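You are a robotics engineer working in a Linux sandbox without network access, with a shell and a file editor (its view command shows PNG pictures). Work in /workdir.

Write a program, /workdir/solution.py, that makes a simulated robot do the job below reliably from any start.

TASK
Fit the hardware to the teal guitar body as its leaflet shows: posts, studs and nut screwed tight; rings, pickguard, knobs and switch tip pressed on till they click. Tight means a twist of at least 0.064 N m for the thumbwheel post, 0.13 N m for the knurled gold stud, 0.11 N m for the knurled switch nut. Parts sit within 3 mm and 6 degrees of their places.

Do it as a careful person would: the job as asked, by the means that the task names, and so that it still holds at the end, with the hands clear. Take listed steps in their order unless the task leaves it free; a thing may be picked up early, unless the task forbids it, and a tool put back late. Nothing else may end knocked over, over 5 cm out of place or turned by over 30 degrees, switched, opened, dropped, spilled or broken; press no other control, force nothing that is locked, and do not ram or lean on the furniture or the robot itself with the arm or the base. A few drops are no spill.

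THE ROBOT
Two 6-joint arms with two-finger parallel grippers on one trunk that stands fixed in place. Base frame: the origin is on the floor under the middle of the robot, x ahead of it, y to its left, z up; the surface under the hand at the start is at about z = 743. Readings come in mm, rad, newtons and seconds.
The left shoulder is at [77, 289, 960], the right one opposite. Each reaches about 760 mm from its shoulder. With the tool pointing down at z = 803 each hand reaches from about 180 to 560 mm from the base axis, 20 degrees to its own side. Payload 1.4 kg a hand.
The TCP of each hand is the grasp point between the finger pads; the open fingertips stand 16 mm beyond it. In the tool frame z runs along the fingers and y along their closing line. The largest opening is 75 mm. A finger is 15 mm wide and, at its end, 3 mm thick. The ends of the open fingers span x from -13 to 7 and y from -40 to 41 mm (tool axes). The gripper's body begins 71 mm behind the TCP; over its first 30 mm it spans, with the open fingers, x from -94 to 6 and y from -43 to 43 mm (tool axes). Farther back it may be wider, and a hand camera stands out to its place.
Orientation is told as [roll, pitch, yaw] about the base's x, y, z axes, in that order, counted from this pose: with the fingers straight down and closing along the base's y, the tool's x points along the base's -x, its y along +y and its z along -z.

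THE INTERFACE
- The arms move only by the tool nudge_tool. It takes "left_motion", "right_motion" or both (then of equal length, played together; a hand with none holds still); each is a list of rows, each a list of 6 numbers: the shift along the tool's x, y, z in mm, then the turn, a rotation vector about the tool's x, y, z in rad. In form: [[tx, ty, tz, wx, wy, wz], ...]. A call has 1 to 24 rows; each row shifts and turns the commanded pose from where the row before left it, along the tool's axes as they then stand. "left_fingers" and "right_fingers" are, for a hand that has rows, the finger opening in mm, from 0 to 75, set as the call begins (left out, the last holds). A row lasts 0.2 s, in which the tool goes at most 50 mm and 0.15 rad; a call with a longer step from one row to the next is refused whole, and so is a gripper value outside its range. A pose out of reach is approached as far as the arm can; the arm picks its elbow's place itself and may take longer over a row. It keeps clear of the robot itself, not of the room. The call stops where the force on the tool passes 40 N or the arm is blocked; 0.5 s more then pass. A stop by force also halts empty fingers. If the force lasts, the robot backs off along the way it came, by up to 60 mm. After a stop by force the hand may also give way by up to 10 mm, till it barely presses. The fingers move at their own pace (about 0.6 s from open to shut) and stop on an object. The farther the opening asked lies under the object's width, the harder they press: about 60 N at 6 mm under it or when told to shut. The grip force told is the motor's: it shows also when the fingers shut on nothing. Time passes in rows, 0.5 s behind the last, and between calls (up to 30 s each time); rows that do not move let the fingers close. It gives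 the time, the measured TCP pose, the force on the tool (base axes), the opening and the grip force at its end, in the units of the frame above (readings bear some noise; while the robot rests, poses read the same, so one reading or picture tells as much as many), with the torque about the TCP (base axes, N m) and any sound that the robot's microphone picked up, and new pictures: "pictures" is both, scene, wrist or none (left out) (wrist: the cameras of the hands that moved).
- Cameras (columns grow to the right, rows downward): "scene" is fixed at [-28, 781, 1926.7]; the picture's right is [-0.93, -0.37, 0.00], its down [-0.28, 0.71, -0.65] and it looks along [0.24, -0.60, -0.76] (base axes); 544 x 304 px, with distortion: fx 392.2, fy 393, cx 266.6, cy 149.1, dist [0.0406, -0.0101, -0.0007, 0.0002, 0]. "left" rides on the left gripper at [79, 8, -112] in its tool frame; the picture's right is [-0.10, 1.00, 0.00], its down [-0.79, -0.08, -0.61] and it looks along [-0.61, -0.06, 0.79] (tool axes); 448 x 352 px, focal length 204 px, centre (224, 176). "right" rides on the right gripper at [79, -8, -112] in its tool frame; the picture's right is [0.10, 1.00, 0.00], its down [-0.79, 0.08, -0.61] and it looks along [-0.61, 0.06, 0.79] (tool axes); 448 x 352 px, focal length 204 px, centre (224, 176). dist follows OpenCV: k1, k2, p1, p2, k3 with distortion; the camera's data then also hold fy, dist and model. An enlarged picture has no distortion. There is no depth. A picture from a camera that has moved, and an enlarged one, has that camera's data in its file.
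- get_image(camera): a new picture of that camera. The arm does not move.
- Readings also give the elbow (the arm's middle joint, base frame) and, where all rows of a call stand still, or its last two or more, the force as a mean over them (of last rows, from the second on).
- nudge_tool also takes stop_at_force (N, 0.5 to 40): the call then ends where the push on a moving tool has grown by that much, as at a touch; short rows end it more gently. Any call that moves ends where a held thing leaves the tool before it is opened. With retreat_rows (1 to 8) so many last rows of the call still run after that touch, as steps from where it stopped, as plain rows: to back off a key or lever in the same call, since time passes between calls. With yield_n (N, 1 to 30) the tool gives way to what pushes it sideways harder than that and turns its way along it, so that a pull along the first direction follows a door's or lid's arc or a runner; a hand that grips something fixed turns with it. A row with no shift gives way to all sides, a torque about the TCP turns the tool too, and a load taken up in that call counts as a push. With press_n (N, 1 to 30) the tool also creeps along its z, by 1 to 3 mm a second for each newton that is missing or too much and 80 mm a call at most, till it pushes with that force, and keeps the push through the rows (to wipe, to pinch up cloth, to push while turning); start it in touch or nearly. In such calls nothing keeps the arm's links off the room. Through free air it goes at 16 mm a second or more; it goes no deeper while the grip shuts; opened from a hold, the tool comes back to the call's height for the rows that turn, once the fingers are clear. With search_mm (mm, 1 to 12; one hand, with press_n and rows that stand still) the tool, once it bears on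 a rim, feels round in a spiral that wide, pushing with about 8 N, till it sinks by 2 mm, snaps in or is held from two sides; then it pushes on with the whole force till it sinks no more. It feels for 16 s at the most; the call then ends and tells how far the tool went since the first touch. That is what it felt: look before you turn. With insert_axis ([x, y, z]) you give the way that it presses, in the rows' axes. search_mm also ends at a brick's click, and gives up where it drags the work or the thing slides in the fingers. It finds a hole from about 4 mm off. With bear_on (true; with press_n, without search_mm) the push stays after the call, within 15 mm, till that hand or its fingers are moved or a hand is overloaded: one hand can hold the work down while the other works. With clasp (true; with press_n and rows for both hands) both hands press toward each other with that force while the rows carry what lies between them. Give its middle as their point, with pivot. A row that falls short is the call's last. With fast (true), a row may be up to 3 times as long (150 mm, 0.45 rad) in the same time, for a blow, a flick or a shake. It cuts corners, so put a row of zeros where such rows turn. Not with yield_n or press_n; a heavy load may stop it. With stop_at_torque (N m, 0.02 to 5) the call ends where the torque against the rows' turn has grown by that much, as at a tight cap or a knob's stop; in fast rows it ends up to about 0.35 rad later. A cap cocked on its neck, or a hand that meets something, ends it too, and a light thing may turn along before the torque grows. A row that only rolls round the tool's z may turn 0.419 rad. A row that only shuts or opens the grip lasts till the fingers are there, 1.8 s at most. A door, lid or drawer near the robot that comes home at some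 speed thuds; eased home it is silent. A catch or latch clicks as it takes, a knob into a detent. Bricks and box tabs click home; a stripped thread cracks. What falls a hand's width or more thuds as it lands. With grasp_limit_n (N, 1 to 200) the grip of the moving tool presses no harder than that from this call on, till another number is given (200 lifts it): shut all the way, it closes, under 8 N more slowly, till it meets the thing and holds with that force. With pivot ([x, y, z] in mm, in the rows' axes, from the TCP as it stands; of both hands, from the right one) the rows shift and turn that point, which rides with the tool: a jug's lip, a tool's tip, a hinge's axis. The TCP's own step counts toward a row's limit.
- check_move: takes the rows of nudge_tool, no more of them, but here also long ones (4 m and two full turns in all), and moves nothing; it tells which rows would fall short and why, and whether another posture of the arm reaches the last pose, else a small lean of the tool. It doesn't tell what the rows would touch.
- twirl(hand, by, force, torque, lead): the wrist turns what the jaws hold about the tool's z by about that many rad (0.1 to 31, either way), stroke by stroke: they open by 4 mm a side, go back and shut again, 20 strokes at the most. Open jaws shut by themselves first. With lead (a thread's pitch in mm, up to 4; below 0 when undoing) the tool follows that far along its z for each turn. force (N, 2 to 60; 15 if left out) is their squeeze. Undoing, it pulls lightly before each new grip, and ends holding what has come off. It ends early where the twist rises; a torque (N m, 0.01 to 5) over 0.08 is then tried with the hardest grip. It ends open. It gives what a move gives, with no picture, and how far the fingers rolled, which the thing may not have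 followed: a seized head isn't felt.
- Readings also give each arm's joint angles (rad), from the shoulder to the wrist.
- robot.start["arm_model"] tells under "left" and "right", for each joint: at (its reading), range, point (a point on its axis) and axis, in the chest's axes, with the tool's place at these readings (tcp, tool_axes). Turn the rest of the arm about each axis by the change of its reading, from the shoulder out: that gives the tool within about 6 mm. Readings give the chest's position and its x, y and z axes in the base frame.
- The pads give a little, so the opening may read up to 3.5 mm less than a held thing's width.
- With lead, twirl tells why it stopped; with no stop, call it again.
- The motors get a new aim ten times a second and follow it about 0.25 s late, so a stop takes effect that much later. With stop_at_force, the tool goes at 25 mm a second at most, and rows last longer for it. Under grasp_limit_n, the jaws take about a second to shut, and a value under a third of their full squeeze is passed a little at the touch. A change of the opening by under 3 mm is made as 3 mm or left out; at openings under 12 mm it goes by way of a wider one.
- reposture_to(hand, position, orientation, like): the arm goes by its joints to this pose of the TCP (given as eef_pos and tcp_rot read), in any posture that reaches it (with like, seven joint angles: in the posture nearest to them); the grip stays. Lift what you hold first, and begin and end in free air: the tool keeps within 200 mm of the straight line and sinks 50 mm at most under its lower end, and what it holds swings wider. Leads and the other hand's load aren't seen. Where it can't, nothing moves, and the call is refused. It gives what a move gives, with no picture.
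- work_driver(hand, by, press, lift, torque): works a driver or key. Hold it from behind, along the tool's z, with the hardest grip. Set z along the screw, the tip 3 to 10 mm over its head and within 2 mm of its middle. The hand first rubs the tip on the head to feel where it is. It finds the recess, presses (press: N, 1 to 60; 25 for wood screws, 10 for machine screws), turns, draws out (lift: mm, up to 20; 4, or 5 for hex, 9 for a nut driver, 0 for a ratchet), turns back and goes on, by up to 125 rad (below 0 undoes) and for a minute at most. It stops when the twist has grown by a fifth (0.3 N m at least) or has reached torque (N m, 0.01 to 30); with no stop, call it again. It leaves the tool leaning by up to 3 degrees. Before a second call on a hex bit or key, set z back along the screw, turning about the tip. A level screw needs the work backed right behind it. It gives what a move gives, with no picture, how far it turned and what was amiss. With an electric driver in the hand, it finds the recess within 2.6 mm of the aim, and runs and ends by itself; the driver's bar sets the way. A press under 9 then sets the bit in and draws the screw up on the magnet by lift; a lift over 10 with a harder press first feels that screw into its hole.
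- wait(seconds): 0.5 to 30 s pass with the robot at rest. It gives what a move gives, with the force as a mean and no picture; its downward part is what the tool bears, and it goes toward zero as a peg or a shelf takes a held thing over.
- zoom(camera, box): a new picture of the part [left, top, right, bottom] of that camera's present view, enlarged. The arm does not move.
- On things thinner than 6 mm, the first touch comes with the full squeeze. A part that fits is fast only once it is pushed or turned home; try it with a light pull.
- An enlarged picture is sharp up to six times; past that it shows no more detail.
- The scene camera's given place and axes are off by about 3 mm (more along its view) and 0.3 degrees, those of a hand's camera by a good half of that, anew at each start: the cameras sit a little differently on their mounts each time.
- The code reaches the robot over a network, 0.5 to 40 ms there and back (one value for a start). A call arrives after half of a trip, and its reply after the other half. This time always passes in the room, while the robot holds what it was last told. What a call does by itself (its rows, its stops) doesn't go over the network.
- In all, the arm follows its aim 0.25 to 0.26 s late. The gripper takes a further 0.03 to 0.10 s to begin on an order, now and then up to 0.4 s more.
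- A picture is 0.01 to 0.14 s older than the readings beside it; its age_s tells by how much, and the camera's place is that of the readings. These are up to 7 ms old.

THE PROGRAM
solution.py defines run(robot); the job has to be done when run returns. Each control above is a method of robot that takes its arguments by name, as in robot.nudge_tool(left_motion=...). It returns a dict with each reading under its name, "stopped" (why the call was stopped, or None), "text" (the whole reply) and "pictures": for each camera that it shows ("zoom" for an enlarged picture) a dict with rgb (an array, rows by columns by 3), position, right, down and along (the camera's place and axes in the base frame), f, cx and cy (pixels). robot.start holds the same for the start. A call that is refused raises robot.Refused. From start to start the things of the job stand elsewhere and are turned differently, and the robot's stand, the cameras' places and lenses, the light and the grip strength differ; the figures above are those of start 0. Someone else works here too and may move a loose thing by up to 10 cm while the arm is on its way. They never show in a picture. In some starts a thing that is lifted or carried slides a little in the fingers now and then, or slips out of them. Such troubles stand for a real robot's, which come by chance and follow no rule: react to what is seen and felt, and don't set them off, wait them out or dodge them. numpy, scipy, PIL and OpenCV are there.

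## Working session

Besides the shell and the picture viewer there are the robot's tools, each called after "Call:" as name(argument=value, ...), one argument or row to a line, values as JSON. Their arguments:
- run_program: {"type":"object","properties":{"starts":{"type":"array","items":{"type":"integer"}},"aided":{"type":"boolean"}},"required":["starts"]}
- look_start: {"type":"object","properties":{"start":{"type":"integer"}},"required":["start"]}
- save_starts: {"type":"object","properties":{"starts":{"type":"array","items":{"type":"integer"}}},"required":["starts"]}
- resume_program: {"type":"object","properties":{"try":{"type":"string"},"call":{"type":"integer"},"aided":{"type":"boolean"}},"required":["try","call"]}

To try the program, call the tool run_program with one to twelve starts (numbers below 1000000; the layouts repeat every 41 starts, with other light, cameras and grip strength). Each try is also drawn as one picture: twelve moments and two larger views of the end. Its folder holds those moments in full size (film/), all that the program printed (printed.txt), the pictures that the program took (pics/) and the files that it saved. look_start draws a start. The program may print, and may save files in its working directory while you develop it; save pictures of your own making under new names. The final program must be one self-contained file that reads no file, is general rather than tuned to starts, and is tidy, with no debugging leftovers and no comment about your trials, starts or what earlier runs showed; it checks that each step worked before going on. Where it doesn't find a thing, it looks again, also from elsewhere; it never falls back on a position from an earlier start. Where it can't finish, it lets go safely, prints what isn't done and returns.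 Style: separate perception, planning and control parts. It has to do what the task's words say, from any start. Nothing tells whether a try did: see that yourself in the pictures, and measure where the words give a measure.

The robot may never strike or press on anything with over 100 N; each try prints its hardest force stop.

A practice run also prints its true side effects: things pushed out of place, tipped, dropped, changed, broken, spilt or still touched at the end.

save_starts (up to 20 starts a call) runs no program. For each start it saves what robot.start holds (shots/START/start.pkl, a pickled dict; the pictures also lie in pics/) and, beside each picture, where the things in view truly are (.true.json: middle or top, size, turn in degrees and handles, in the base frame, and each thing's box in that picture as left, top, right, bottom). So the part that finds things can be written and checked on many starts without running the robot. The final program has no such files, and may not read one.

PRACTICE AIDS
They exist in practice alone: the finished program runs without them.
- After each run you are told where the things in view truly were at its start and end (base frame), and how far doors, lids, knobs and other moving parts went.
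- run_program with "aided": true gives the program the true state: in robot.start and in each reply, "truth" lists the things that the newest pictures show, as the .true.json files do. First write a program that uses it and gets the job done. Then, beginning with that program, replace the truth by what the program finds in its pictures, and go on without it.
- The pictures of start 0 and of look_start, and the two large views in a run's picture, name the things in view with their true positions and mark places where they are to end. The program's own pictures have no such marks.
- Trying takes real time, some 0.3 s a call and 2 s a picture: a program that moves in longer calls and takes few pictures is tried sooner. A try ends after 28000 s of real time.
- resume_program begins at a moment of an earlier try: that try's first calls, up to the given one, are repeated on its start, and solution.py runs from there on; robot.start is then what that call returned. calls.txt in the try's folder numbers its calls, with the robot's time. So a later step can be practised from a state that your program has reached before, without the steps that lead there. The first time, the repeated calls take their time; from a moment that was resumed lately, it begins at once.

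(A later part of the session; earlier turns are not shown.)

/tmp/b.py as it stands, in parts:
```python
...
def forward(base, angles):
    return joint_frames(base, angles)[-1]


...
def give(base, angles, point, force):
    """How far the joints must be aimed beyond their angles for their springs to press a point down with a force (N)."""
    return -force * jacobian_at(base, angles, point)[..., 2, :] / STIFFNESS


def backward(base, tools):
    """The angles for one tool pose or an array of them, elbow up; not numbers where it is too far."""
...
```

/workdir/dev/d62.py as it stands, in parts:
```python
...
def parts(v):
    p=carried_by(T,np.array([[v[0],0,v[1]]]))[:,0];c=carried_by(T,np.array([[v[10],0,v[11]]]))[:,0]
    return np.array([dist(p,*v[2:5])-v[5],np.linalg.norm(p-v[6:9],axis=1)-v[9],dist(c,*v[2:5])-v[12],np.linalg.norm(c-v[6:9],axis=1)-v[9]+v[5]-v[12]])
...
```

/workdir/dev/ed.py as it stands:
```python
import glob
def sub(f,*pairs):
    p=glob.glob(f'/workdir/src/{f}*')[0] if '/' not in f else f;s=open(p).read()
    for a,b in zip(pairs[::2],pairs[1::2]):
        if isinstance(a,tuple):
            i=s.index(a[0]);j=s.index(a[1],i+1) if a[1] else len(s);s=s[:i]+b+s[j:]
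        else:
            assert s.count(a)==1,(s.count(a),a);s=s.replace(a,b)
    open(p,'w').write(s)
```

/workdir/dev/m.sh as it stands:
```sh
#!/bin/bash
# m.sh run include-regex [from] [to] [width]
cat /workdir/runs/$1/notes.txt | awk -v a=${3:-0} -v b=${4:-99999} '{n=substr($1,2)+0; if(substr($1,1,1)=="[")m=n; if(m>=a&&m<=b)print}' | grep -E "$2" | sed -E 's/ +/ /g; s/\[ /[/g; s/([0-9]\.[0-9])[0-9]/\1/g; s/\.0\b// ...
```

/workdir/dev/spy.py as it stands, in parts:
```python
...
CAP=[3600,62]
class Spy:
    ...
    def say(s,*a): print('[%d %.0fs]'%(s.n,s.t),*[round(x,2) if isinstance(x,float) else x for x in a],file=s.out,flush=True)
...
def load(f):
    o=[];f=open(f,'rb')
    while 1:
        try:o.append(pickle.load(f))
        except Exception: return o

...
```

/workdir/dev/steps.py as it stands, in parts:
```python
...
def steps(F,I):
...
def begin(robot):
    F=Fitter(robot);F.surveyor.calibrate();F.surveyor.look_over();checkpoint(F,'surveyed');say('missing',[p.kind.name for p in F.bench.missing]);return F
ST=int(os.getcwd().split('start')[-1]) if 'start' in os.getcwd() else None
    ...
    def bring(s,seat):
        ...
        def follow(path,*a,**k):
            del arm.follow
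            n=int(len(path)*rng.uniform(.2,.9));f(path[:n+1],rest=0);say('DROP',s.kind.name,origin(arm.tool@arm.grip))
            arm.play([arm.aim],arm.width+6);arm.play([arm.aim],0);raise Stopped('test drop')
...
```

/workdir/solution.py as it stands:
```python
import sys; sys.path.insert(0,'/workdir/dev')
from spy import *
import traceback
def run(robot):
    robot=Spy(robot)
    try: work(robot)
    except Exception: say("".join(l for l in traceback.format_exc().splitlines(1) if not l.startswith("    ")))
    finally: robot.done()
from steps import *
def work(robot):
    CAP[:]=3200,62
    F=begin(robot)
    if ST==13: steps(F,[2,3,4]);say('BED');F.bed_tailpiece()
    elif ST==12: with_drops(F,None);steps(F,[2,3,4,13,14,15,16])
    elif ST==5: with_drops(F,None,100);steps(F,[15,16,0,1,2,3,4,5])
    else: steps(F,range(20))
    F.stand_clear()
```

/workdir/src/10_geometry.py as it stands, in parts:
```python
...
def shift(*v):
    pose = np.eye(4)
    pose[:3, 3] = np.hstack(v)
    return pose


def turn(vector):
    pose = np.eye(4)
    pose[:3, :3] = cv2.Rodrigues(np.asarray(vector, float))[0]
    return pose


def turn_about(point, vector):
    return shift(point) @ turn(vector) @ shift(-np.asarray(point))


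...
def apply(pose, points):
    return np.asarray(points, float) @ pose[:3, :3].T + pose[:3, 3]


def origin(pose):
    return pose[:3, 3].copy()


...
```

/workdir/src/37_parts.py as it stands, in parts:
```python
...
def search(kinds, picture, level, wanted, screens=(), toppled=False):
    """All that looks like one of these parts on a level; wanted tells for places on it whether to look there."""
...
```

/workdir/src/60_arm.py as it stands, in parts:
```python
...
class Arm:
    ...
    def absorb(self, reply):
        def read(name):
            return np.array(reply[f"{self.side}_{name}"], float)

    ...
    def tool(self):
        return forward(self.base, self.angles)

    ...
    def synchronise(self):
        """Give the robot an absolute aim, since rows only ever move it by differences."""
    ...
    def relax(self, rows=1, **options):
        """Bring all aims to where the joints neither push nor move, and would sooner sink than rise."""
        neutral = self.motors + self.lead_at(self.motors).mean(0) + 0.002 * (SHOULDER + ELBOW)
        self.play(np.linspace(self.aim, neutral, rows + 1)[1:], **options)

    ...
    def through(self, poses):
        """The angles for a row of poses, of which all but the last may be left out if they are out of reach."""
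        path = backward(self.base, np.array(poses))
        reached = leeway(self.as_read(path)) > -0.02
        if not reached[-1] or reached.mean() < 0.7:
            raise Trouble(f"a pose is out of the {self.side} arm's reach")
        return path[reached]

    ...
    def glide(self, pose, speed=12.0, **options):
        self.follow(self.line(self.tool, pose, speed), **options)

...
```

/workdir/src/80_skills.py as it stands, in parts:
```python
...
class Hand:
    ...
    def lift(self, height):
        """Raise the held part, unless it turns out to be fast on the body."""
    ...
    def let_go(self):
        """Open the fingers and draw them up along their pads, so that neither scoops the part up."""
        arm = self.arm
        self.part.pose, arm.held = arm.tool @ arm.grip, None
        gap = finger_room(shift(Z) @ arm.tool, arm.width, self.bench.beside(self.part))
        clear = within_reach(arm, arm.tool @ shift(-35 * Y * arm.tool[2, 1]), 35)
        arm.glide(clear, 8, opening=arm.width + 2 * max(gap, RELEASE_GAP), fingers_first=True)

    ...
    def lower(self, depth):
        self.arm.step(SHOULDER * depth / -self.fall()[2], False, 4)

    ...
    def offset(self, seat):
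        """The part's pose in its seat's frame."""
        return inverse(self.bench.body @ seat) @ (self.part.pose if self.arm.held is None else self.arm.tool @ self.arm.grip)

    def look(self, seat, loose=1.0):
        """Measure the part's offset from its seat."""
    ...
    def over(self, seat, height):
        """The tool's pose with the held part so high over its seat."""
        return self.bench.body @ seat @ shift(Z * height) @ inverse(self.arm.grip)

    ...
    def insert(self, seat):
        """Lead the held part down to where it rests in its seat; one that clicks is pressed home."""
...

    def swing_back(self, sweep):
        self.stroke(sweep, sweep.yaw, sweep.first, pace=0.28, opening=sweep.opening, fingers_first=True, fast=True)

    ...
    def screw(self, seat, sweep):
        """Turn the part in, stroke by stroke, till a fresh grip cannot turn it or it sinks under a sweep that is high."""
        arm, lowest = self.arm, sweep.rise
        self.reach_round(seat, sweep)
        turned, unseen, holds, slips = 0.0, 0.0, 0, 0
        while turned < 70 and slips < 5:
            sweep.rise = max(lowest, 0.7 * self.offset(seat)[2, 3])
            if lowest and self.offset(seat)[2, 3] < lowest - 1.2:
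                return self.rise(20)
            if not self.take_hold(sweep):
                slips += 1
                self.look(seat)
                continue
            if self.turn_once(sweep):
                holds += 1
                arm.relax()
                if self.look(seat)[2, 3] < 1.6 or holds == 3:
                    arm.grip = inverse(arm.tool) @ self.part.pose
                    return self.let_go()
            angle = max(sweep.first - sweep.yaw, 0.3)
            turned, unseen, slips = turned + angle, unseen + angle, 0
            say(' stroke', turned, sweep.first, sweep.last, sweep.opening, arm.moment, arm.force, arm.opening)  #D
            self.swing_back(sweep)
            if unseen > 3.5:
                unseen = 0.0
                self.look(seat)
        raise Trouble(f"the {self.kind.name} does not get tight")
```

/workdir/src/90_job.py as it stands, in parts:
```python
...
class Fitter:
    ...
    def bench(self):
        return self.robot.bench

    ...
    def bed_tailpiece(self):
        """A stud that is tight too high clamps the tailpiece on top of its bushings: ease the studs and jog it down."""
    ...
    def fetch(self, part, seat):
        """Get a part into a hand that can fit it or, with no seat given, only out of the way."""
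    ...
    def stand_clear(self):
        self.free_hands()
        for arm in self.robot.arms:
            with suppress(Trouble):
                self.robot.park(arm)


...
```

```bash
cd /workdir/dev; cat > d119.py <<'E'
import glob,re,sys
for f in sorted(glob.glob('/workdir/runs/03[3-9]_start*/notes.txt')+glob.glob('/workdir/runs/04*_start*/notes.txt')):
    s=open(f).read();k=s.find('===== %s '%sys.argv[1])
    if k<0: continue
    s=s[k+6:];s=s[:s.find('=====')] if '=====' in s else s;o=[]
    for l in s.splitlines():
        m=re.search(r' at \[([^\]]*)\]',l)
        if m: o.append('%.0f'%float(m.group(1).split()[2]))
        elif 'MISSED' in l: o[-1]+='m'
        elif 'pressed' in l: o.append('P'+l.split('pressed')[1].split()[0]+'*'*('snap' in l))
        elif 'TROUBLE' in l: o.append('T')
    print(f.split('/')[3].replace('_start',':'),' '.join(o))
E
python d119.py 19 | head -c 3500
```

```text
033:0 21 17 14 10 10 P4 10 P7 10 P10 10 T 22 13 9 7 P4 5 P16* -2 1
033:1 21 15 14 14 10 10 P4 10 P7 10 P10 10 T 22 15 15 9 8 P4 7 P7 5 P16* -1 -0
033:4 23 16 14 15 15 9 9 P4 8 P7 8 P10 8 T 22 21 14 14 9 9 P4 6 P16* -2 2
033:6 20 15 15 9 9 P4 9 P7 4 P16* -2 0
033:8 23 14 17 16 9 9 P4 6 P16* -2 0
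033:9 19 16 14 14 9 9 P4 9 P7 9 P10 10 T 21 16 15 8 8 P4 8 P7 5 P16* -2 -0
034:4 22 15 15 9m 8 6 P4 6 P16* -2 1
035:10 22 14 13 10m 9m 9m 16 14 10m 9m 9m 17 15 10m 8m 8 8 P4 6 P16* -1 -0
035:11 25 14 16 9m 9m 9m 18 15 9m 10m 10m 14 14 9m 10m 10m 17 15 9m 10m 10m 15 9m 10m 10m T 23 15 10m 9m 8m 16 14 10m 8m 8 7 P4 6 P16* -2 1
035:12 18 13 15 9m 8 8 P4 5 P16* -2 1
035:13 22 16 16 9m 9m 9m 17 14 9m 9m 9m 18 14 9m 10m 9m 19 13 9m 10m 10m 19 15 10m 10m 9m T 25 14 14 10m 9m 8m 15 14 9m 9m 9m 17 12 16 14 9m 8 7 P4 6 P16* -2 1
035:15 24 16 13 9m 9m 9m 16 16 10m 10m 10m 17 16 10m 10m 10m 19 16 9m 10m 10m 19 15 9m 8m 8 7 P4 6 P16* -2 1
035:16 25 14 14 8 8 P4 6 P16* -2 1
035:17 20 17 16 10m 10m 10m 17 15 9m 9m 8m 17 13 9m 8m 9m 17 16 9m 9m 8 8 P4 5 P16* -3 1
035:18 22 15 14 14 9m 9m 8 6 P4 6 P16* -2 1
035:19 21 17 16 9m 9m 9m 17 15 9m 9m 9m 18 15 9m 8 7 P4 7 P16* -2 1
035:2 23 16 14 9m 9m 9m 15 10m 8m 8 8 P4 7 P7 5 P16* -1 1
036:10 T 25 15 15 14 8 7 P4 5 P16* -2 1
036:8 T 23 13 16 10m 9m 9m 16 14 15 9m 11m 9m 18 13 9m 9m 9m 17 16 9m 9m 9m 16 15 8 8 P4 7 P16* -1 0
037:20 26 15 9m 10m 9m 19 15 9m 9m 8 8 P4 6 P16* -2 0
037:21 20 15 14 9m 8m 7 7 P4 5 P16* -3 0
037:24 20 14 14 15 9m 9m 10m 16 15 9m 10m 10m 15 16 10m 10m 9m 15 9m 9m 9m 16 15 10m 10m 10m T 22 16 14 10m 10m 10m 16 15 15 9m 8m 8m 16 15 13 14 8 8 P4 7 P16* -1 0
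037:25 24 15 14 9m 12m 10m 17 13 9m 8 6 P4 5 P16* -1 1
037:26 21 14 14 15 10m 10m 9m 14 14 10m 9m 8 8 P4 7 P7 5 P16* -1 1
037:27 22 16 14 9m 9m 9m 16 14 9m 8m 8 8 P4 6 P16* -2 1
037:28 24 16 14 10m 10m 9m 15 14 10m 10m 10m 17 14 10m 9m 9m 17 15 10m 9m 9m 16 15 16 10m 10m 9m T 25 14 14 15 9m 8 7 P4 6 P16* -2 1
```

```bash
cd /workdir/dev; ./m.sh 037_start25 'settle' 813 835 110 | head -16; ./m.sh 037_start25 'sweep' 600 835 110;./m.sh 037_start27 'sweep' 500 700 110; ./m.sh 037_start27 'settle' 656 680 110 | head -16; for i in 13 15; do python d119.py $i | grep -E '^03[67]' | cut -c1-100; done
```

```text
[814 892s] settle 0 [1.4 -3 3.4 -0.4 -0.2 -0] 3.4
[815 892s] settle 1 [1.4 -1.5 3.6 -0 -0.3 -0] 3.1
[816 893s] settle 2 [1.3 -1.5 3.5 -0 -0.2 -0] 3.1
[817 894s] settle 3 [1.4 -1.4 3.4 -0 -0.3 -0] 3
[818 895s] settle 4 [2.2 -0.6 4 0.2 -0.5 0] 3.5
[821 895s] settle 0 [2.1 -1.3 4 -0.1 -0.4 -0] 3.5
[822 896s] settle 1 [2.3 -1.4 4.1 -0.1 -0.4 -0] 3.7
[823 897s] settle 2 [2.4 -1.6 4.1 -0.2 -0.5 0.2] 3.7
[824 898s] settle 3 [2.2 -1.4 4.2 -0.1 -0.4 -0. ] 3.7
[825 898s] settle 4 [2.4 -1.6 4.2 -0.2 -0.5 0.2] 3.8
[828 899s] settle 0 [2.4 -1.5 4.4 -0.1 -0.5 -0] 3.9
[829 900s] settle 1 [2.5 -1.6 4.3 -0.2 -0.5 0.2 ] 3.9
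[830 901s] settle 2 [2.7 -1.8 4.2 -0.2 -0.5 0.2 ] 3.9
[831 902s] settle 3 [2.5 -1.6 3.8 -0.2 -0.5 0.2 ] 3.5
[832 902s] settle 4 [2.5 -1.6 3.7 -0.2 -0.5 0.2 ] 3.5
[835 903s] settle 0 [2.7 -1.7 4.2 -0.2 -0.5 0.2 ] 3.9
[650 735s] sweep left 0 0.4 2 1.1
[543 637s] sweep right 5 0.1 0 4
[584 704s] sweep right 0 0.1 2 0.9
[657 793s] settle 0 [-1.7 -0.5 -0.5 0.1 0 -0] 1.1
[658 794s] settle 1 [-0.3 -1 -1.8 0 -0.4 -0. ] 1.6
[659 795s] settle 2 [-2.3 -0.8 -2. 0.2 0 0] 2.1
[660 796s] settle 3 [-1.5 -1.6 -2.4 -0 -0.2 -0] 2.4
[661 796s] settle 4 [-1.5 -0.8 -2.3 0.1 -0.2 -0] 2.1
[664 797s] settle 0 [-1.7 -1.3 -2.9 0.1 -0.1 0.3 ] 2.7
[665 798s] settle 1 [-1.8 -1.1 -2.9 0.1 -0.1 -0. ] 2.6
[666 799s] settle 2 [-2.3 -1.4 -2.7 0.1 -0 0. ] 2.7
[667 800s] settle 3 [-2.3 -1.4 -2.7 0.1 -0 0. ] 2.7
[668 800s] settle 4 [-2.3 -1.4 -2.7 0.1 -0 0. ] 2.7
[671 801s] settle 0 [-2.1 -1.6 -2.5 0.1 -0 0] 2.6
[672 802s] settle 1 [-2.3 -1.7 -2.5 0.1 0. -0.2] 2.6
[673 803s] settle 2 [-1.3 -1 -2.5 0.3 -0.2 -0] 2.2
[674 804s] settle 3 [-1 -0.8 -2 0.3 -0.2 -0.1] 1.8
[675 804s] settle 4 [-1 -0.8 -2 0.3 -0.2 -0.1] 1.8
[678 805s] settle 0 [-3 -1.8 -4.2 0.1 0 -0.1] 3.9
036:5 T 24 15 13 5 2 P4 2 P16 1 P23* 0 0
036:6 T 21 13 4 2 P4 1 P16* 0 0
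037:12 T 24 15 14 4 2 P4 2 P16* 0 0
037:20 21 15 14 5 1 P4 2 P16* 0 0
037:21 19 14 14 5 2 P4 2 P16* 0 0
037:22 23 14 14 7m 5 1 P4 2 P16* 0 0
037:23 21 14 14 13 5 1 P4 1 P16 1 P23* 0 0
037:24 19 15 13 7m 6 2 P4 1 P16* 0 0
037:25 21 15 7 1 P4 2 P16* 0 0
037:26 22 15 13 6 2 P4 1 P16 1 P23* 0 0
037:27 22 12 15 5 2 P4 1 P16* 0 0
037:28 T T T 24 14 13 5 1 P4 2 P16 2 P23* 0 0
036:5 T T T T T T T T T T
036:6 T 22 15 14 13 5 2 P4 2 P16* 1 1
037:12 T 23 13 13 3 2 P4 2 P16* 0 1
037:20 21 11 15 7m 5 2 P4 2 P16* 1 1
037:21 17 17 11 16 15 3 2 P4 2 P16* 0 1
037:22 21 14 14 5 2 P4 2 P16* 0 1
037:23 24 15 13 4 2 P4 2 P16* 0 1
037:24 22 15 14 4 2 P4 2 P16* 1 1
037:25 19 15 13 13 4 3 P4 2 P16* 1 1
037:26 23 14 14 5 2 P4 2 P16* 0 1
037:27 22 14 14 5 2 P4 2 P16* 0 1
037:28 24 14 14 13 4 2 P4 2 P16* 0 1
037:5 T T 23 14 14 4 2 P4 2 P16 2 P23* 1 1
```

```bash
cd /workdir/dev; cat > d120.py <<'E'
from d104 import *
run,side,a0,a1=sys.argv[1],sys.argv[2],int(sys.argv[3]),int(sys.argv[4])
a=Arm.__new__(Arm);a.side,a.sign=side,1 if side=='left' else -1;a.base=np.array([60,300*a.sign,959.9]);a.motors=None;a.sounds=[];a.slack=np.zeros(6);T=None
for n,name,kw,dt,r in load(f'/workdir/runs/{run}/calls.pkl'):
    if 'left_eef_pos' not in r: continue
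    m0=a.motors;a.absorb(r)
    if name=='reposture_to' and kw['hand']==side:
        T=shift(kw['position']);T[:3,:3]=Rotation.from_euler('xyz',kw['orientation']).as_matrix();T=T@DOWN
    if side+'_motion' in kw and T is not None:
        for w in kw[side+'_motion']: T=T@shift(w[:3])@turn(np.array(w[3:]))
        if r['stopped']: T=forward(a.base,a.motors)
    if a0<=n<=a1: print(n,name[:3],((backward(a.base,T)-a.motors)*1e3).round().astype(int),((a.motors-m0)*1e3).round().astype(int),a.force.round(1),'STOP' if r['stopped'] else '',a.motors if n==a0 else '')
E
python d120.py 037_start25 left 812 833 | sed -E 's/ +/ /g'; python d120.py 037_start27 right 655 676 | sed -E 's/ +/ /g'
```

```text
812 nud [ 0 4 -32 24 5 0] [ 0 -2 6 -7 1 1] [ 0.5 -0.5 0. ] [-0.58 1.11 0.8 1.08 0.35 1.04]
813 nud [ 5 -19 -16 17 -5 -25] [ 63 -203 414 -474 -417 -1113] [ 2.1 -2.2 -1.6] 
814 nud [ -6 27 -38 21 8 8] [ -66 208 -418 486 422 1111] [-5.4 4.3 -0.1] 
815 nud [ -1 2 -33 22 -4 1] [ 1 -1 1 -5 -9 0] [ 2.7 -2.6 -0.9] 
816 nud [ 0 2 -33 22 -5 1] [ 0 0 1 -1 0 0] [ 1.6 -1.6 0.5] 
817 nud [ 0 0 -31 19 -6 1] [ 0 1 -2 3 0 0] [-1.2 -0.8 -0.4] 
818 nud [ 0 1 -31 19 0 1] [-1 1 0 1 -7 0] [-3.8 1.7 -1. ] 
819 nud [ -2 4 -36 21 10 1] [ 2 -3 4 -2 9 0] [ 3.5 -2.3 -1. ] 
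822 nud [ 0 2 -36 21 4 -9] [ 0 0 1 -1 0 0] [ 1.2 -1.3 -0.1] 
823 nud [ -1 0 -35 19 4 -5] [ 1 1 0 1 -1 -5] [ 1. -0.1 0. ] 
824 nud [ 0 2 -35 21 5 4] [ 0 0 0 -1 -1 5] [ 2.2 -1.6 0.2] 
825 nud [ 1 1 -35 19 2 -4] [-1 0 -1 2 1 -6] [ 0.1 -1. 0.1] 
826 nud [ 1 2 -38 22 4 3] [-2 -1 4 -3 0 6] [ 0.2 -0.3 -0.2] 
829 nud [ 0 1 -34 19 3 -5] [ 0 1 -2 2 1 -5] [ 0.5 -1. 0. ] 
830 nud [ 0 4 -38 21 4 0] [ 0 -3 4 -2 -1 0] [ 1.1 -0.9 0.4] 
831 nud [ 0 0 -32 16 3 -1] [ 0 2 -3 2 1 0] [ 1.7 -0.5 -0.9] 
832 nud [ 0 1 -32 16 4 0] [0 0 0 0 0 0] [ 1. -1. -0.9] 
833 nud [ 0 3 -35 18 4 0] [ 0 -2 3 -2 -1 0] [ 1.2 -0.7 -0.4] 
655 nud [ 5 -14 42 -25 6 1] [ 0 4 -10 5 0 1] [-4.1 -3.2 0. ] [ 0.61 1.09 0.81 1.12 -0.01 -0.12]
656 nud [ 0 -31 31 -22 0 -20] [ -49 -83 153 -27 -82 -940] [3. 0.8 0.4] 
657 nud [ 4 -6 26 -14 10 2] [ 50 75 -137 15 78 937] [-3.2 -2.7 -0.5] 
658 nud [ 3 -14 32 -10 5 -9] [ -2 4 -13 15 6 -3] [2.9 2.7 0.8] 
659 nud [ 1 -9 25 -9 1 -3] [ 1 0 -1 -7 -10 0] [ 0.7 -0.1 0.6] 
660 nud [ 2 -10 27 -9 4 -4] [ 0 0 -2 5 9 1] [1.1 1.7 0.2] 
661 nud [ 2 -10 27 -16 -1 -4] [ 0 0 0 1 -7 1] [-2.2 -1.1 -0.3] 
662 nud [ 1 -10 27 -15 3 -6] [ 1 0 -1 -1 -1 -8] [-1.1 -0.6 0.7] 
665 nud [ 3 -10 27 -16 1 3] [-1 0 1 0 2 6] [-5. -3.5 -0.1] 
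666 nud [ 1 -10 29 -14 4 -2] [ 1 1 -2 -4 -1 -1] [ 0.5 -0.6 -0.5] 
667 nud [ 2 -10 28 -14 3 -3] [0 0 0 0 0 0] [0.1 0.5 0.9] 
668 nud [ 2 -10 28 -15 3 -3] [0 0 0 0 0 0] [1.1 0.4 0. ] 
669 nud [ 2 -9 28 -14 3 -3] [0 0 1 0 0 0] [0.1 0.1 0. ] 
672 nud [ 1 -9 26 -10 4 3] [ 1 -1 1 -1 -1 6] [2.8 2.8 0.2] 
673 nud [ 2 -11 25 -10 -3 -9] [ 0 1 1 6 -2 -6] [-0.8 0.3 0.6] 
674 nud [ 3 -9 23 -14 1 5] [-1 -1 2 -3 2 3] [-0.1 0. 0.2] 
675 nud [ 1 -10 24 -15 4 6] [ 1 0 0 0 -1 -1] [-2.1 -2.1 -1.1] 
676 nud [ 2 -10 31 -17 2 6] [ 0 1 -7 1 1 1] [-2.9 -2.4 0. ] 
```

```bash
cd /workdir/dev; cat > e1.py <<'E'
from ed import *
sub('80',"                slips += 1\n                self.look(seat)\n","                slips += 1\n                self.take_bearings(seat)\n",
"                unseen = 0.0\n                self.look(seat)\n","                unseen = 0.0\n                self.take_bearings(seat)\n",
"    def swing_back(",'''    def take_bearings(self, seat):
        """Between strokes, undo the drift that many rows add up to, and look at the part."""
        self.arm.synchronise()
        self.look(seat)

    def swing_back(''')
E
python e1.py; cat >> steps.py <<'E'
def tip_test(F,n):
    kind,seat=STEPS[19];part=F.bench.parts[19];h=F.fetch(part,seat);seat=h.bring(seat);arm=h.arm;level=12
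    V=[(3.5,3,0),(3.5,6,0),(1.5,3,0),(1.5,6,0),(1,4,.2),(2.5,4,.2)]
    for i in range(n):
        arm.glide(h.over(seat,level+3.5),5);h.look(seat);h.aim(seat,level);h.lower(arm.tool[2,3]-h.over(seat,level-7)[2,3])
        z0=h.look(seat)[2,3];R,force,tw=v=V[(i+ST)%len(V)]
        if z0>8.3:
            shares=np.linspace(0,1,23)[1:];radii=R*np.interp(shares,(0,.8,1),(.2,1,.1));foot=origin(F.bench.body@seat)
            sp=[shift(apply(turn(Z*6*np.pi*s),X*r))@turn_about(foot,Z*tw*np.sin(4*np.pi*s)) for s,r in zip(shares,radii)]
            arm.follow(arm.through(sp@h.over(seat,z0-1))+give(arm.base,arm.angles,foot,force)*np.minimum(shares*5,1)[:,None],free=False)
            f=arm.force;arm.relax(3);say('TRIAL',v,z0,h.look(seat)[2,3],f,arm.clicked)
        else: say('TRIAL direct')
        if arm.clicked: break
        arm.relax(2);h.lift(16-h.offset(seat)[2,3])
    h.insert(seat) if not arm.clicked else 0;h.let_go()
E
cd ..; cat dev/head.txt - > solution.py <<'E'
from steps import *
def work(robot):
    CAP[:]=1100,28
    F=begin(robot)
    if ST==13: steps(F,[2,3,4]);say('BED');F.bed_tailpiece()
    elif ST in(17,22,23): steps(F,[12,17])
    elif ST in(28,5): steps(F,[13,14,15,16])
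    else: tip_test(F,30)
    F.stand_clear()
E
```

```text
(no output)
```

Call:
run_program(
  starts=[13,17,22,23,28,5,11,15,24,20],
  aided=true,
)

```text
start 13: the program ran to its end; ended at 883 s after 733 calls; force stops 0; side effects: none; picture: runs/038_start13/film.png
truly, at the start (base frame, mm): cream humbucker middle [684.0, -343.0, 751.0], turned -154.0 degrees; silver humbucker middle [272.0, -403.0, 751.0], turned -123.0 degrees; black humbucker middle [230.0, -523.0, 751.0], turned 151.0 degrees; saddle bridge middle [478.0, 215.0, 746.0], turned -37.0 degrees; gold tailpiece middle [585.0, 198.0, 747.0], turned 95.0 degrees; round switch plate middle [540.0, -382.0, 741.0], turned -53.0 degrees; thumbwheel post middle [381.0, 392.0, 755.0], turned 88.0 degrees; thumbwheel post middle [558.0, 304.0, 755.0], turned -63.0 degrees; knurled gold stud middle [484.0, 366.0, 753.0], turned 39.0 degrees; pickup ring middle [381.0, -372.0, 744.0], turned -102.0 degrees; pickup ring middle [375.0, -446.0, 744.0], turned -90.0 degrees; pickup ring middle [415.0, -537.0, 744.0], turned 38.0 degrees; cream pickguard middle [485.0, -415.0, 755.0], turned -91.0 degrees; amber volume knob middle [490.0, 302.0, 748.0], turned -67.0 degrees; amber volume knob middle [259.0, 395.0, 748.0], turned 119.0 degrees; black tone knob middle [564.0, 245.0, 748.0], turned -18.0 degrees
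truly, at the end (base frame, mm): cream humbucker middle [684.0, -343.0, 751.0], turned -154.0 degrees; silver humbucker middle [272.0, -403.0, 751.0], turned -123.0 degrees; black humbucker middle [230.0, -523.0, 751.0], turned 151.0 degrees; saddle bridge middle [478.0, 215.0, 746.0], turned -37.0 degrees; gold tailpiece middle [369.0, 24.0, 792.0], turned 89.0 degrees; round switch plate middle [540.0, -382.0, 741.0], turned -53.0 degrees; thumbwheel post middle [381.0, 392.0, 755.0], turned 88.0 degrees; thumbwheel post middle [558.0, 304.0, 755.0], turned -63.0 degrees; knurled gold stud middle [411.0, 24.0, 788.0], turned 11.0 degrees; knurled gold stud middle [329.0, 24.0, 788.0], turned 169.0 degrees; pickup ring middle [381.0, -372.0, 744.0], turned -102.0 degrees; pickup ring middle [375.0, -446.0, 744.0], turned -90.0 degrees; pickup ring middle [415.0, -537.0, 744.0], turned 38.0 degrees; cream pickguard middle [485.0, -415.0, 755.0], turned -91.0 degrees; amber volume knob middle [490.0, 302.0, 748.0], turned -67.0 degrees; amber volume knob middle [259.0, 395.0, 748.0], turned 119.0 degrees

start 17: the program ran to its end; ended at 301 s after 275 calls; force stops 0; side effects: none; picture: runs/038_start17/film.png
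truly, at the start (base frame, mm): cream humbucker middle [299.0, -565.0, 751.0], turned -100.0 degrees; silver humbucker middle [328.0, -410.0, 751.0], turned -12.0 degrees; black humbucker middle [302.0, -505.0, 751.0], turned -89.0 degrees; saddle bridge middle [622.0, 268.0, 746.0], turned 80.0 degrees; gold tailpiece middle [575.0, 174.0, 747.0], turned 4.0 degrees; round switch plate middle [566.0, -459.0, 752.0], turned 161.0 degrees; thumbwheel post middle [513.0, 116.0, 755.0], turned 82.0 degrees; knurled gold stud middle [281.0, 296.0, 753.0], turned -167.0 degrees; knurled gold stud middle [256.0, 130.0, 753.0], turned 0.0 degrees; pickup ring middle [425.0, -422.0, 744.0], turned -90.0 degrees; pickup ring middle [710.0, -444.0, 744.0], turned -177.0 degrees; pickup ring middle [421.0, -520.0, 744.0], turned 37.0 degrees; cream pickguard middle [536.0, -465.0, 755.0], turned -90.0 degrees; amber volume knob middle [316.0, 352.0, 748.0], turned 64.0 degrees; amber volume knob middle [507.0, 281.0, 748.0], turned -100.0 degrees; black tone knob middle [329.0, 129.0, 748.0], turned 114.0 degrees
truly, at the end (base frame, mm): cream humbucker middle [299.0, -565.0, 751.0], turned -100.0 degrees; silver humbucker middle [328.0, -410.0, 751.0], turned -12.0 degrees; black humbucker middle [302.0, -505.0, 751.0], turned -89.0 degrees; saddle bridge middle [622.0, 268.0, 746.0], turned 80.0 degrees; gold tailpiece middle [575.0, 174.0, 747.0], turned 4.0 degrees; round switch plate middle [504.0, -292.0, 786.0], turned -30.0 degrees; thumbwheel post middle [513.0, 116.0, 755.0], turned 82.0 degrees; thumbwheel post middle [664.0, 122.0, 755.0], turned 176.0 degrees; knurled gold stud middle [281.0, 296.0, 753.0], turned -167.0 degrees; knurled gold stud middle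 [256.0, 130.0, 753.0], turned 0.0 degrees; pickup ring middle [425.0, -422.0, 744.0], turned -90.0 degrees; pickup ring middle [710.0, -444.0, 744.0], turned -177.0 degrees; pickup ring middle [421.0, -520.0, 744.0], turned 37.0 degrees; cream pickguard middle [348.0, -206.0, 793.0], turned -90.0 degrees; amber volume knob middle [316.0, 352.0, 748.0], turned 64.0 degrees; amber volume knob middle [507.0, 281.0, 748.0], turned -100.0 degrees
Trying again: the switch plate is not where it was.

start 22: the program ran to its end; ended at 272 s after 257 calls; force stops 0; side effects: none; picture: runs/038_start22/film.png
truly, at the start (base frame, mm): cream humbucker middle [333.0, -475.0, 751.0], turned -180.0 degrees; silver humbucker middle [429.0, -410.0, 751.0], turned -1.0 degrees; black humbucker middle [340.0, -390.0, 751.0], turned -98.0 degrees; saddle bridge middle [500.0, 256.0, 746.0], turned -6.0 degrees; gold tailpiece middle [745.0, 243.0, 747.0], turned -66.0 degrees; round switch plate middle [542.0, -400.0, 758.0], turned 5.0 degrees; thumbwheel post middle [282.0, 232.0, 755.0], turned -103.0 degrees; thumbwheel post middle [356.0, 455.0, 755.0], turned 89.0 degrees; knurled gold stud middle [593.0, 331.0, 753.0], turned 39.0 degrees; knurled gold stud middle [406.0, 352.0, 753.0], turned 11.0 degrees; pickup ring middle [444.0, -323.0, 744.0], turned -88.0 degrees; pickup ring middle [288.0, -311.0, 744.0], turned -86.0 degrees; pickup ring middle [708.0, -470.0, 744.0], turned 179.0 degrees; cream pickguard middle [543.0, -364.0, 755.0], turned -96.0 degrees; amber volume knob middle [613.0, 151.0, 748.0], turned -165.0 degrees; amber volume knob middle [373.0, 256.0, 748.0], turned -123.0 degrees
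truly, at the end (base frame, mm): cream humbucker middle [333.0, -475.0, 751.0], turned -180.0 degrees; silver humbucker middle [429.0, -410.0, 751.0], turned -1.0 degrees; black humbucker middle [340.0, -390.0, 751.0], turned -98.0 degrees; saddle bridge middle [500.0, 256.0, 746.0], turned -6.0 degrees; gold tailpiece middle [745.0, 243.0, 747.0], turned -66.0 degrees; round switch plate middle [504.0, -192.0, 786.0], turned -162.0 degrees; thumbwheel post middle [282.0, 232.0, 755.0], turned -103.0 degrees; thumbwheel post middle [356.0, 455.0, 755.0], turned 89.0 degrees; knurled gold stud middle [593.0, 331.0, 753.0], turned 39.0 degrees; knurled gold stud middle [406.0, 352.0, 753.0], turned 11.0 degrees; pickup ring middle [444.0, -323.0, 744.0], turned -88.0 degrees; pickup ring middle [288.0, -311.0, 744.0], turned -86.0 degrees; pickup ring middle [708.0, -470.0, 744.0], turned 179.0 degrees; cream pickguard middle [348.0, -106.0, 793.0], turned -90.0 degrees; amber volume knob middle [613.0, 151.0, 748.0], turned -165.0 degrees; amber volume knob middle [373.0, 256.0, 748.0], turned -123.0 degrees

start 23: the program ran to its end; ended at 271 s after 246 calls; force stops 0; side effects: none; picture: runs/038_start23/film.png
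truly, at the start (base frame, mm): cream humbucker middle [248.0, -607.0, 751.0], turned -3.0 degrees; silver humbucker middle [337.0, -519.0, 751.0], turned 62.0 degrees; black humbucker middle [354.0, -613.0, 751.0], turned -167.0 degrees; saddle bridge middle [517.0, 59.0, 746.0], turned 156.0 degrees; gold tailpiece middle [660.0, 74.0, 747.0], turned -51.0 degrees; round switch plate middle [526.0, -534.0, 758.0], turned -40.0 degrees; thumbwheel post middle [295.0, 83.0, 755.0], turned -81.0 degrees; thumbwheel post middle [343.0, 43.0, 755.0], turned 52.0 degrees; knurled gold stud middle [291.0, 184.0, 753.0], turned 136.0 degrees; knurled gold stud middle [341.0, 201.0, 753.0], turned -172.0 degrees; pickup ring middle [634.0, -653.0, 744.0], turned -3.0 degrees; pickup ring middle [439.0, -574.0, 744.0], turned 21.0 degrees; pickup ring middle [336.0, -708.0, 744.0], turned -70.0 degrees; cream pickguard middle [536.0, -565.0, 755.0], turned -90.0 degrees; amber volume knob middle [578.0, 45.0, 748.0], turned -98.0 degrees; amber volume knob middle [363.0, 109.0, 748.0], turned 74.0 degrees
truly, at the end (base frame, mm): cream humbucker middle [248.0, -607.0, 751.0], turned -3.0 degrees; silver humbucker middle [337.0, -519.0, 751.0], turned 62.0 degrees; black humbucker middle [354.0, -613.0, 751.0], turned -167.0 degrees; saddle bridge middle [517.0, 59.0, 746.0], turned 156.0 degrees; gold tailpiece middle [660.0, 74.0, 747.0], turned -51.0 degrees; round switch plate middle [504.0, -392.0, 786.0], turned 21.0 degrees; thumbwheel post middle [295.0, 83.0, 755.0], turned -81.0 degrees; thumbwheel post middle [343.0, 43.0, 755.0], turned 52.0 degrees; knurled gold stud middle [291.0, 184.0, 753.0], turned 136.0 degrees; knurled gold stud middle [341.0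, 201.0, 753.0], turned -172.0 degrees; pickup ring middle [634.0, -653.0, 744.0], turned -3.0 degrees; pickup ring middle [439.0, -574.0, 744.0], turned 21.0 degrees; pickup ring middle [336.0, -708.0, 744.0], turned -70.0 degrees; cream pickguard middle [348.0, -306.0, 793.0], turned -90.0 degrees; amber volume knob middle [578.0, 45.0, 748.0], turned -98.0 degrees; amber volume knob middle [363.0, 109.0, 748.0], turned 74.0 degrees

start 28: the program ran to its end; ended at 318 s after 313 calls; force stops 0; side effects: none; picture: runs/038_start28/film.png
truly, at the start (base frame, mm): cream humbucker middle [273.0, -424.0, 751.0], turned -19.0 degrees; silver humbucker middle [244.0, -340.0, 751.0], turned -91.0 degrees; black humbucker middle [398.0, -461.0, 751.0], turned -91.0 degrees; saddle bridge middle [554.0, 397.0, 746.0], turned -11.0 degrees; gold tailpiece middle [477.0, 241.0, 747.0], turned 3.0 degrees; round switch plate middle [571.0, -268.0, 749.0], turned 177.0 degrees; thumbwheel post middle [264.0, 261.0, 755.0], turned -64.0 degrees; thumbwheel post middle [438.0, 348.0, 748.0], turned 89.0 degrees; knurled gold stud middle [509.0, 344.0, 753.0], turned -144.0 degrees; knurled gold stud middle [701.0, 251.0, 753.0], turned -5.0 degrees; pickup ring middle [386.0, -322.0, 744.0], turned -94.0 degrees; pickup ring middle [390.0, -394.0, 744.0], turned -82.0 degrees; pickup ring middle [588.0, -300.0, 744.0], turned -134.0 degrees; cream pickguard middle [486.0, -365.0, 755.0], turned -90.0 degrees; amber volume knob middle [637.0, 281.0, 748.0], turned 71.0 degrees; amber volume knob middle [264.0, 431.0, 748.0], turned 128.0 degrees
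truly, at the end (base frame, mm): cream humbucker middle [273.0, -424.0, 751.0], turned -19.0 degrees; silver humbucker middle [244.0, -340.0, 751.0], turned -91.0 degrees; black humbucker middle [398.0, -461.0, 751.0], turned -91.0 degrees; saddle bridge middle [554.0, 397.0, 746.0], turned -11.0 degrees; gold tailpiece middle [477.0, 241.0, 747.0], turned 3.0 degrees; round switch plate middle [571.0, -268.0, 749.0], turned 177.0 degrees; thumbwheel post middle [264.0, 261.0, 755.0], turned -64.0 degrees; thumbwheel post middle [438.0, 348.0, 748.0], turned 89.0 degrees; knurled gold stud middle [509.0, 344.0, 753.0], turned -144.0 degrees; knurled gold stud middle [701.0, 251.0, 753.0], turned -5.0 degrees; pickup ring middle [386.0, -322.0, 744.0], turned -94.0 degrees; pickup ring middle [390.0, -394.0, 744.0], turned -82.0 degrees; pickup ring middle [588.0, -300.0, 744.0], turned -134.0 degrees; cream pickguard middle [486.0, -365.0, 755.0], turned -90.0 degrees; amber volume knob middle [244.0, 44.0, 796.0], turned -110.0 degrees; amber volume knob middle [272.0, -2.0, 796.0], turned 84.0 degrees

start 5: the program ran to its end; ended at 328 s after 319 calls; force stops 0; side effects: none; picture: runs/038_start5/film.png
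truly, at the start (base frame, mm): cream humbucker middle [264.0, -410.0, 751.0], turned -88.0 degrees; silver humbucker middle [229.0, -262.0, 751.0], turned -99.0 degrees; black humbucker middle [232.0, -336.0, 751.0], turned -101.0 degrees; saddle bridge middle [534.0, 341.0, 746.0], turned 4.0 degrees; gold tailpiece middle [661.0, 331.0, 747.0], turned 17.0 degrees; round switch plate middle [623.0, -274.0, 741.0], turned -34.0 degrees; thumbwheel post middle [468.0, 333.0, 755.0], turned -131.0 degrees; thumbwheel post middle [265.0, 500.0, 755.0], turned 126.0 degrees; knurled gold stud middle [423.0, 355.0, 753.0], turned 34.0 degrees; knurled gold stud middle [301.0, 445.0, 753.0], turned -105.0 degrees; pickup ring middle [335.0, -260.0, 744.0], turned -91.0 degrees; pickup ring middle [361.0, -350.0, 744.0], turned -179.0 degrees; pickup ring middle [395.0, -461.0, 744.0], turned -77.0 degrees; cream pickguard middle [486.0, -315.0, 755.0], turned -90.0 degrees; amber volume knob middle [211.0, 309.0, 748.0], turned 98.0 degrees; amber volume knob middle [213.0, 454.0, 748.0], turned -161.0 degrees
truly, at the end (base frame, mm): cream humbucker middle [264.0, -410.0, 751.0], turned -88.0 degrees; silver humbucker middle [229.0, -262.0, 751.0], turned -99.0 degrees; black humbucker middle [232.0, -336.0, 751.0], turned -101.0 degrees; saddle bridge middle [534.0, 341.0, 746.0], turned 4.0 degrees; gold tailpiece middle [661.0, 331.0, 747.0], turned 17.0 degrees; round switch plate middle [623.0, -274.0, 741.0], turned -34.0 degrees; thumbwheel post middle [468.0, 333.0, 755.0], turned -131.0 degrees; thumbwheel post middle [265.0, 500.0, 755.0], turned 126.0 degrees; knurled gold stud middle [423.0, 355.0, 753.0], turned 34.0 degrees; knurled gold stud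 middle [301.0, 445.0, 753.0], turned -105.0 degrees; pickup ring middle [335.0, -260.0, 744.0], turned -91.0 degrees; pickup ring middle [361.0, -350.0, 744.0], turned -179.0 degrees; pickup ring middle [395.0, -461.0, 744.0], turned -77.0 degrees; cream pickguard middle [486.0, -315.0, 755.0], turned -90.0 degrees; amber volume knob middle [272.0, 48.0, 796.0], turned 160.0 degrees; amber volume knob middle [244.0, 94.0, 796.0], turned -119.0 degrees

start 11: the program ran to its end; ended at 623 s after 715 calls; force stops 0; side effects: none; picture: runs/038_start11/film.png
truly, at the start (base frame, mm): cream humbucker middle [258.0, -636.0, 751.0], turned 51.0 degrees; silver humbucker middle [199.0, -441.0, 751.0], turned -91.0 degrees; black humbucker middle [273.0, -501.0, 751.0], turned -96.0 degrees; saddle bridge middle [364.0, 275.0, 746.0], turned 75.0 degrees; gold tailpiece middle [638.0, 145.0, 747.0], turned 107.0 degrees; round switch plate middle [203.0, -500.0, 741.0], turned 174.0 degrees; thumbwheel post middle [438.0, 155.0, 748.0], turned -95.0 degrees; thumbwheel post middle [227.0, 173.0, 755.0], turned 80.0 degrees; knurled gold stud middle [276.0, 300.0, 753.0], turned 101.0 degrees; knurled gold stud middle [328.0, 93.0, 753.0], turned -149.0 degrees; pickup ring middle [374.0, -485.0, 744.0], turned -96.0 degrees; pickup ring middle [388.0, -596.0, 744.0], turned -25.0 degrees; pickup ring middle [605.0, -484.0, 744.0], turned -4.0 degrees; cream pickguard middle [492.0, -516.0, 755.0], turned -84.0 degrees; amber volume knob middle [489.0, 200.0, 748.0], turned -179.0 degrees; amber volume knob middle [241.0, 258.0, 748.0], turned -95.0 degrees
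truly, at the end (base frame, mm): cream humbucker middle [258.0, -636.0, 751.0], turned 51.0 degrees; silver humbucker middle [199.0, -441.0, 751.0], turned -91.0 degrees; black humbucker middle [273.0, -501.0, 751.0], turned -96.0 degrees; saddle bridge middle [364.0, 275.0, 746.0], turned 75.0 degrees; gold tailpiece middle [638.0, 145.0, 747.0], turned 107.0 degrees; round switch plate middle [203.0, -500.0, 741.0], turned 174.0 degrees; thumbwheel post middle [438.0, 155.0, 748.0], turned -95.0 degrees; thumbwheel post middle [227.0, 173.0, 755.0], turned 80.0 degrees; knurled gold stud middle [276.0, 300.0, 753.0], turned 101.0 degrees; knurled gold stud middle [328.0, 93.0, 753.0], turned -149.0 degrees; pickup ring middle [374.0, -485.0, 744.0], turned -96.0 degrees; pickup ring middle [388.0, -596.0, 744.0], turned -25.0 degrees; pickup ring middle [605.0, -484.0, 744.0], turned -4.0 degrees; cream pickguard middle [492.0, -516.0, 755.0], turned -84.0 degrees; amber volume knob middle [489.0, 200.0, 748.0], turned -179.0 degrees; amber volume knob middle [241.0, 258.0, 748.0], turned -95.0 degrees

start 15: the program ran to its end; ended at 184 s after 159 calls; force stops 0; side effects: none; picture: runs/038_start15/film.png
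truly, at the start (base frame, mm): cream humbucker middle [341.0, -475.0, 751.0], turned -23.0 degrees; silver humbucker middle [292.0, -334.0, 751.0], turned -90.0 degrees; black humbucker middle [272.0, -445.0, 751.0], turned -3.0 degrees; saddle bridge middle [482.0, 396.0, 746.0], turned 81.0 degrees; gold tailpiece middle [587.0, 224.0, 747.0], turned 46.0 degrees; round switch plate middle [378.0, -329.0, 749.0], turned -34.0 degrees; thumbwheel post middle [365.0, 382.0, 755.0], turned 94.0 degrees; thumbwheel post middle [665.0, 244.0, 755.0], turned 18.0 degrees; knurled gold stud middle [601.0, 315.0, 753.0], turned 109.0 degrees; knurled gold stud middle [471.0, 322.0, 753.0], turned 106.0 degrees; pickup ring middle [403.0, -319.0, 744.0], turned -82.0 degrees; pickup ring middle [443.0, -442.0, 744.0], turned -60.0 degrees; pickup ring middle [606.0, -423.0, 744.0], turned -174.0 degrees; cream pickguard middle [534.0, -373.0, 755.0], turned -89.0 degrees; amber volume knob middle [386.0, 496.0, 748.0], turned 24.0 degrees; amber volume knob middle [543.0, 344.0, 748.0], turned 68.0 degrees
truly, at the end (base frame, mm): cream humbucker middle [341.0, -475.0, 751.0], turned -23.0 degrees; saddle bridge middle [482.0, 396.0, 746.0], turned 81.0 degrees; gold tailpiece middle [587.0, 224.0, 747.0], turned 46.0 degrees; round switch plate middle [378.0, -329.0, 749.0], turned -34.0 degrees; thumbwheel post middle [365.0, 382.0, 755.0], turned 94.0 degrees; thumbwheel post middle [665.0, 244.0, 755.0], turned 18.0 degrees; knurled gold stud middle [601.0, 315.0, 753.0], turned 109.0 degrees; knurled gold stud middle [471.0, 322.0, 753.0], turned 106.0 degrees; pickup ring middle [403.0, -319.0, 744.0], turned -82.0 degrees; pickup ring middle [443.0, -442.0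, 744.0], turned -60.0 degrees; pickup ring middle [606.0, -423.0, 744.0], turned -174.0 degrees; cream pickguard middle [534.0, -373.0, 755.0], turned -89.0 degrees; amber volume knob middle [386.0, 496.0, 748.0], turned 24.0 degrees; amber volume knob middle [543.0, 344.0, 748.0], turned 68.0 degrees; black tone knob middle [240.0, 299.0, 748.0], turned -104.0 degrees; black tone knob middle [290.0, 403.0, 748.0], turned 34.0 degrees

start 24: the program ran to its end; ended at 636 s after 761 calls; force stops 0; side effects: none; picture: runs/038_start24/film.png
truly, at the start (base frame, mm): cream humbucker middle [214.0, -673.0, 751.0], turned -114.0 degrees; silver humbucker middle [273.0, -522.0, 751.0], turned -102.0 degrees; black humbucker middle [262.0, -586.0, 751.0], turned -82.0 degrees; saddle bridge middle [585.0, 106.0, 746.0], turned -91.0 degrees; gold tailpiece middle [510.0, 212.0, 747.0], turned -6.0 degrees; round switch plate middle [373.0, -514.0, 749.0], turned -7.0 degrees; thumbwheel post middle [501.0, 23.0, 755.0], turned 54.0 degrees; thumbwheel post middle [299.0, 246.0, 755.0], turned 3.0 degrees; knurled gold stud middle [224.0, 29.0, 753.0], turned 113.0 degrees; knurled gold stud middle [273.0, 145.0, 753.0], turned -153.0 degrees; pickup ring middle [634.0, -515.0, 744.0], turned -152.0 degrees; pickup ring middle [376.0, -556.0, 744.0], turned 174.0 degrees; pickup ring middle [348.0, -660.0, 744.0], turned 105.0 degrees; cream pickguard middle [486.0, -560.0, 755.0], turned -91.0 degrees; amber volume knob middle [320.0, 96.0, 748.0], turned 139.0 degrees; amber volume knob middle [490.0, 119.0, 748.0], turned 6.0 degrees
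truly, at the end (base frame, mm): cream humbucker middle [214.0, -673.0, 751.0], turned -114.0 degrees; silver humbucker middle [273.0, -522.0, 751.0], turned -102.0 degrees; black humbucker middle [262.0, -586.0, 751.0], turned -82.0 degrees; saddle bridge middle [585.0, 106.0, 746.0], turned -91.0 degrees; gold tailpiece middle [510.0, 212.0, 747.0], turned -6.0 degrees; round switch plate middle [373.0, -514.0, 749.0], turned -7.0 degrees; thumbwheel post middle [501.0, 23.0, 755.0], turned 54.0 degrees; thumbwheel post middle [299.0, 246.0, 755.0], turned 3.0 degrees; knurled gold stud middle [224.0, 29.0, 753.0], turned 113.0 degrees; knurled gold stud middle [273.0, 145.0, 753.0], turned -153.0 degrees; pickup ring middle [634.0, -515.0, 744.0], turned -152.0 degrees; pickup ring middle [376.0, -556.0, 744.0], turned 174.0 degrees; pickup ring middle [348.0, -660.0, 744.0], turned 105.0 degrees; cream pickguard middle [486.0, -560.0, 755.0], turned -91.0 degrees; amber volume knob middle [320.0, 96.0, 748.0], turned 139.0 degrees; amber volume knob middle [490.0, 119.0, 748.0], turned 6.0 degrees

start 20: the program ran to its end; ended at 728 s after 827 calls; force stops 0; side effects: none; picture: runs/038_start20/film.png
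truly, at the start (base frame, mm): cream humbucker middle [376.0, -530.0, 751.0], turned 52.0 degrees; silver humbucker middle [294.0, -500.0, 751.0], turned 7.0 degrees; black humbucker middle [368.0, -439.0, 751.0], turned -38.0 degrees; saddle bridge middle [577.0, 210.0, 746.0], turned 154.0 degrees; gold tailpiece middle [678.0, 178.0, 747.0], turned -83.0 degrees; round switch plate middle [517.0, -345.0, 741.0], turned 7.0 degrees; thumbwheel post middle [435.0, 317.0, 755.0], turned -162.0 degrees; thumbwheel post middle [559.0, 280.0, 755.0], turned 46.0 degrees; knurled gold stud middle [620.0, 292.0, 753.0], turned -89.0 degrees; knurled gold stud middle [316.0, 250.0, 753.0], turned -20.0 degrees; pickup ring middle [694.0, -486.0, 744.0], turned -135.0 degrees; pickup ring middle [492.0, -415.0, 744.0], turned -87.0 degrees; pickup ring middle [499.0, -515.0, 744.0], turned -148.0 degrees; cream pickguard middle [584.0, -415.0, 755.0], turned -95.0 degrees; amber volume knob middle [458.0, 427.0, 748.0], turned 120.0 degrees; amber volume knob middle [366.0, 327.0, 748.0], turned -139.0 degrees
truly, at the end (base frame, mm): cream humbucker middle [376.0, -530.0, 751.0], turned 52.0 degrees; silver humbucker middle [294.0, -500.0, 751.0], turned 7.0 degrees; black humbucker middle [368.0, -439.0, 751.0], turned -38.0 degrees; saddle bridge middle [577.0, 210.0, 746.0], turned 154.0 degrees; gold tailpiece middle [678.0, 178.0, 747.0], turned -83.0 degrees; round switch plate middle [517.0, -345.0, 741.0], turned 7.0 degrees; thumbwheel post middle [435.0, 317.0, 755.0], turned -162.0 degrees; thumbwheel post middle [559.0, 280.0, 755.0], turned 46.0 degrees; knurled gold stud middle [620.0, 292.0, 753.0], turned -89.0 degrees; knurled gold stud middle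 [316.0, 250.0, 753.0], turned -20.0 degrees; pickup ring middle [694.0, -486.0, 744.0], turned -135.0 degrees; pickup ring middle [492.0, -415.0, 744.0], turned -87.0 degrees; pickup ring middle [499.0, -515.0, 744.0], turned -148.0 degrees; cream pickguard middle [584.0, -415.0, 755.0], turned -95.0 degrees; amber volume knob middle [458.0, 427.0, 748.0], turned 120.0 degrees; amber volume knob middle [366.0, 327.0, 748.0], turned -139.0 degrees
```

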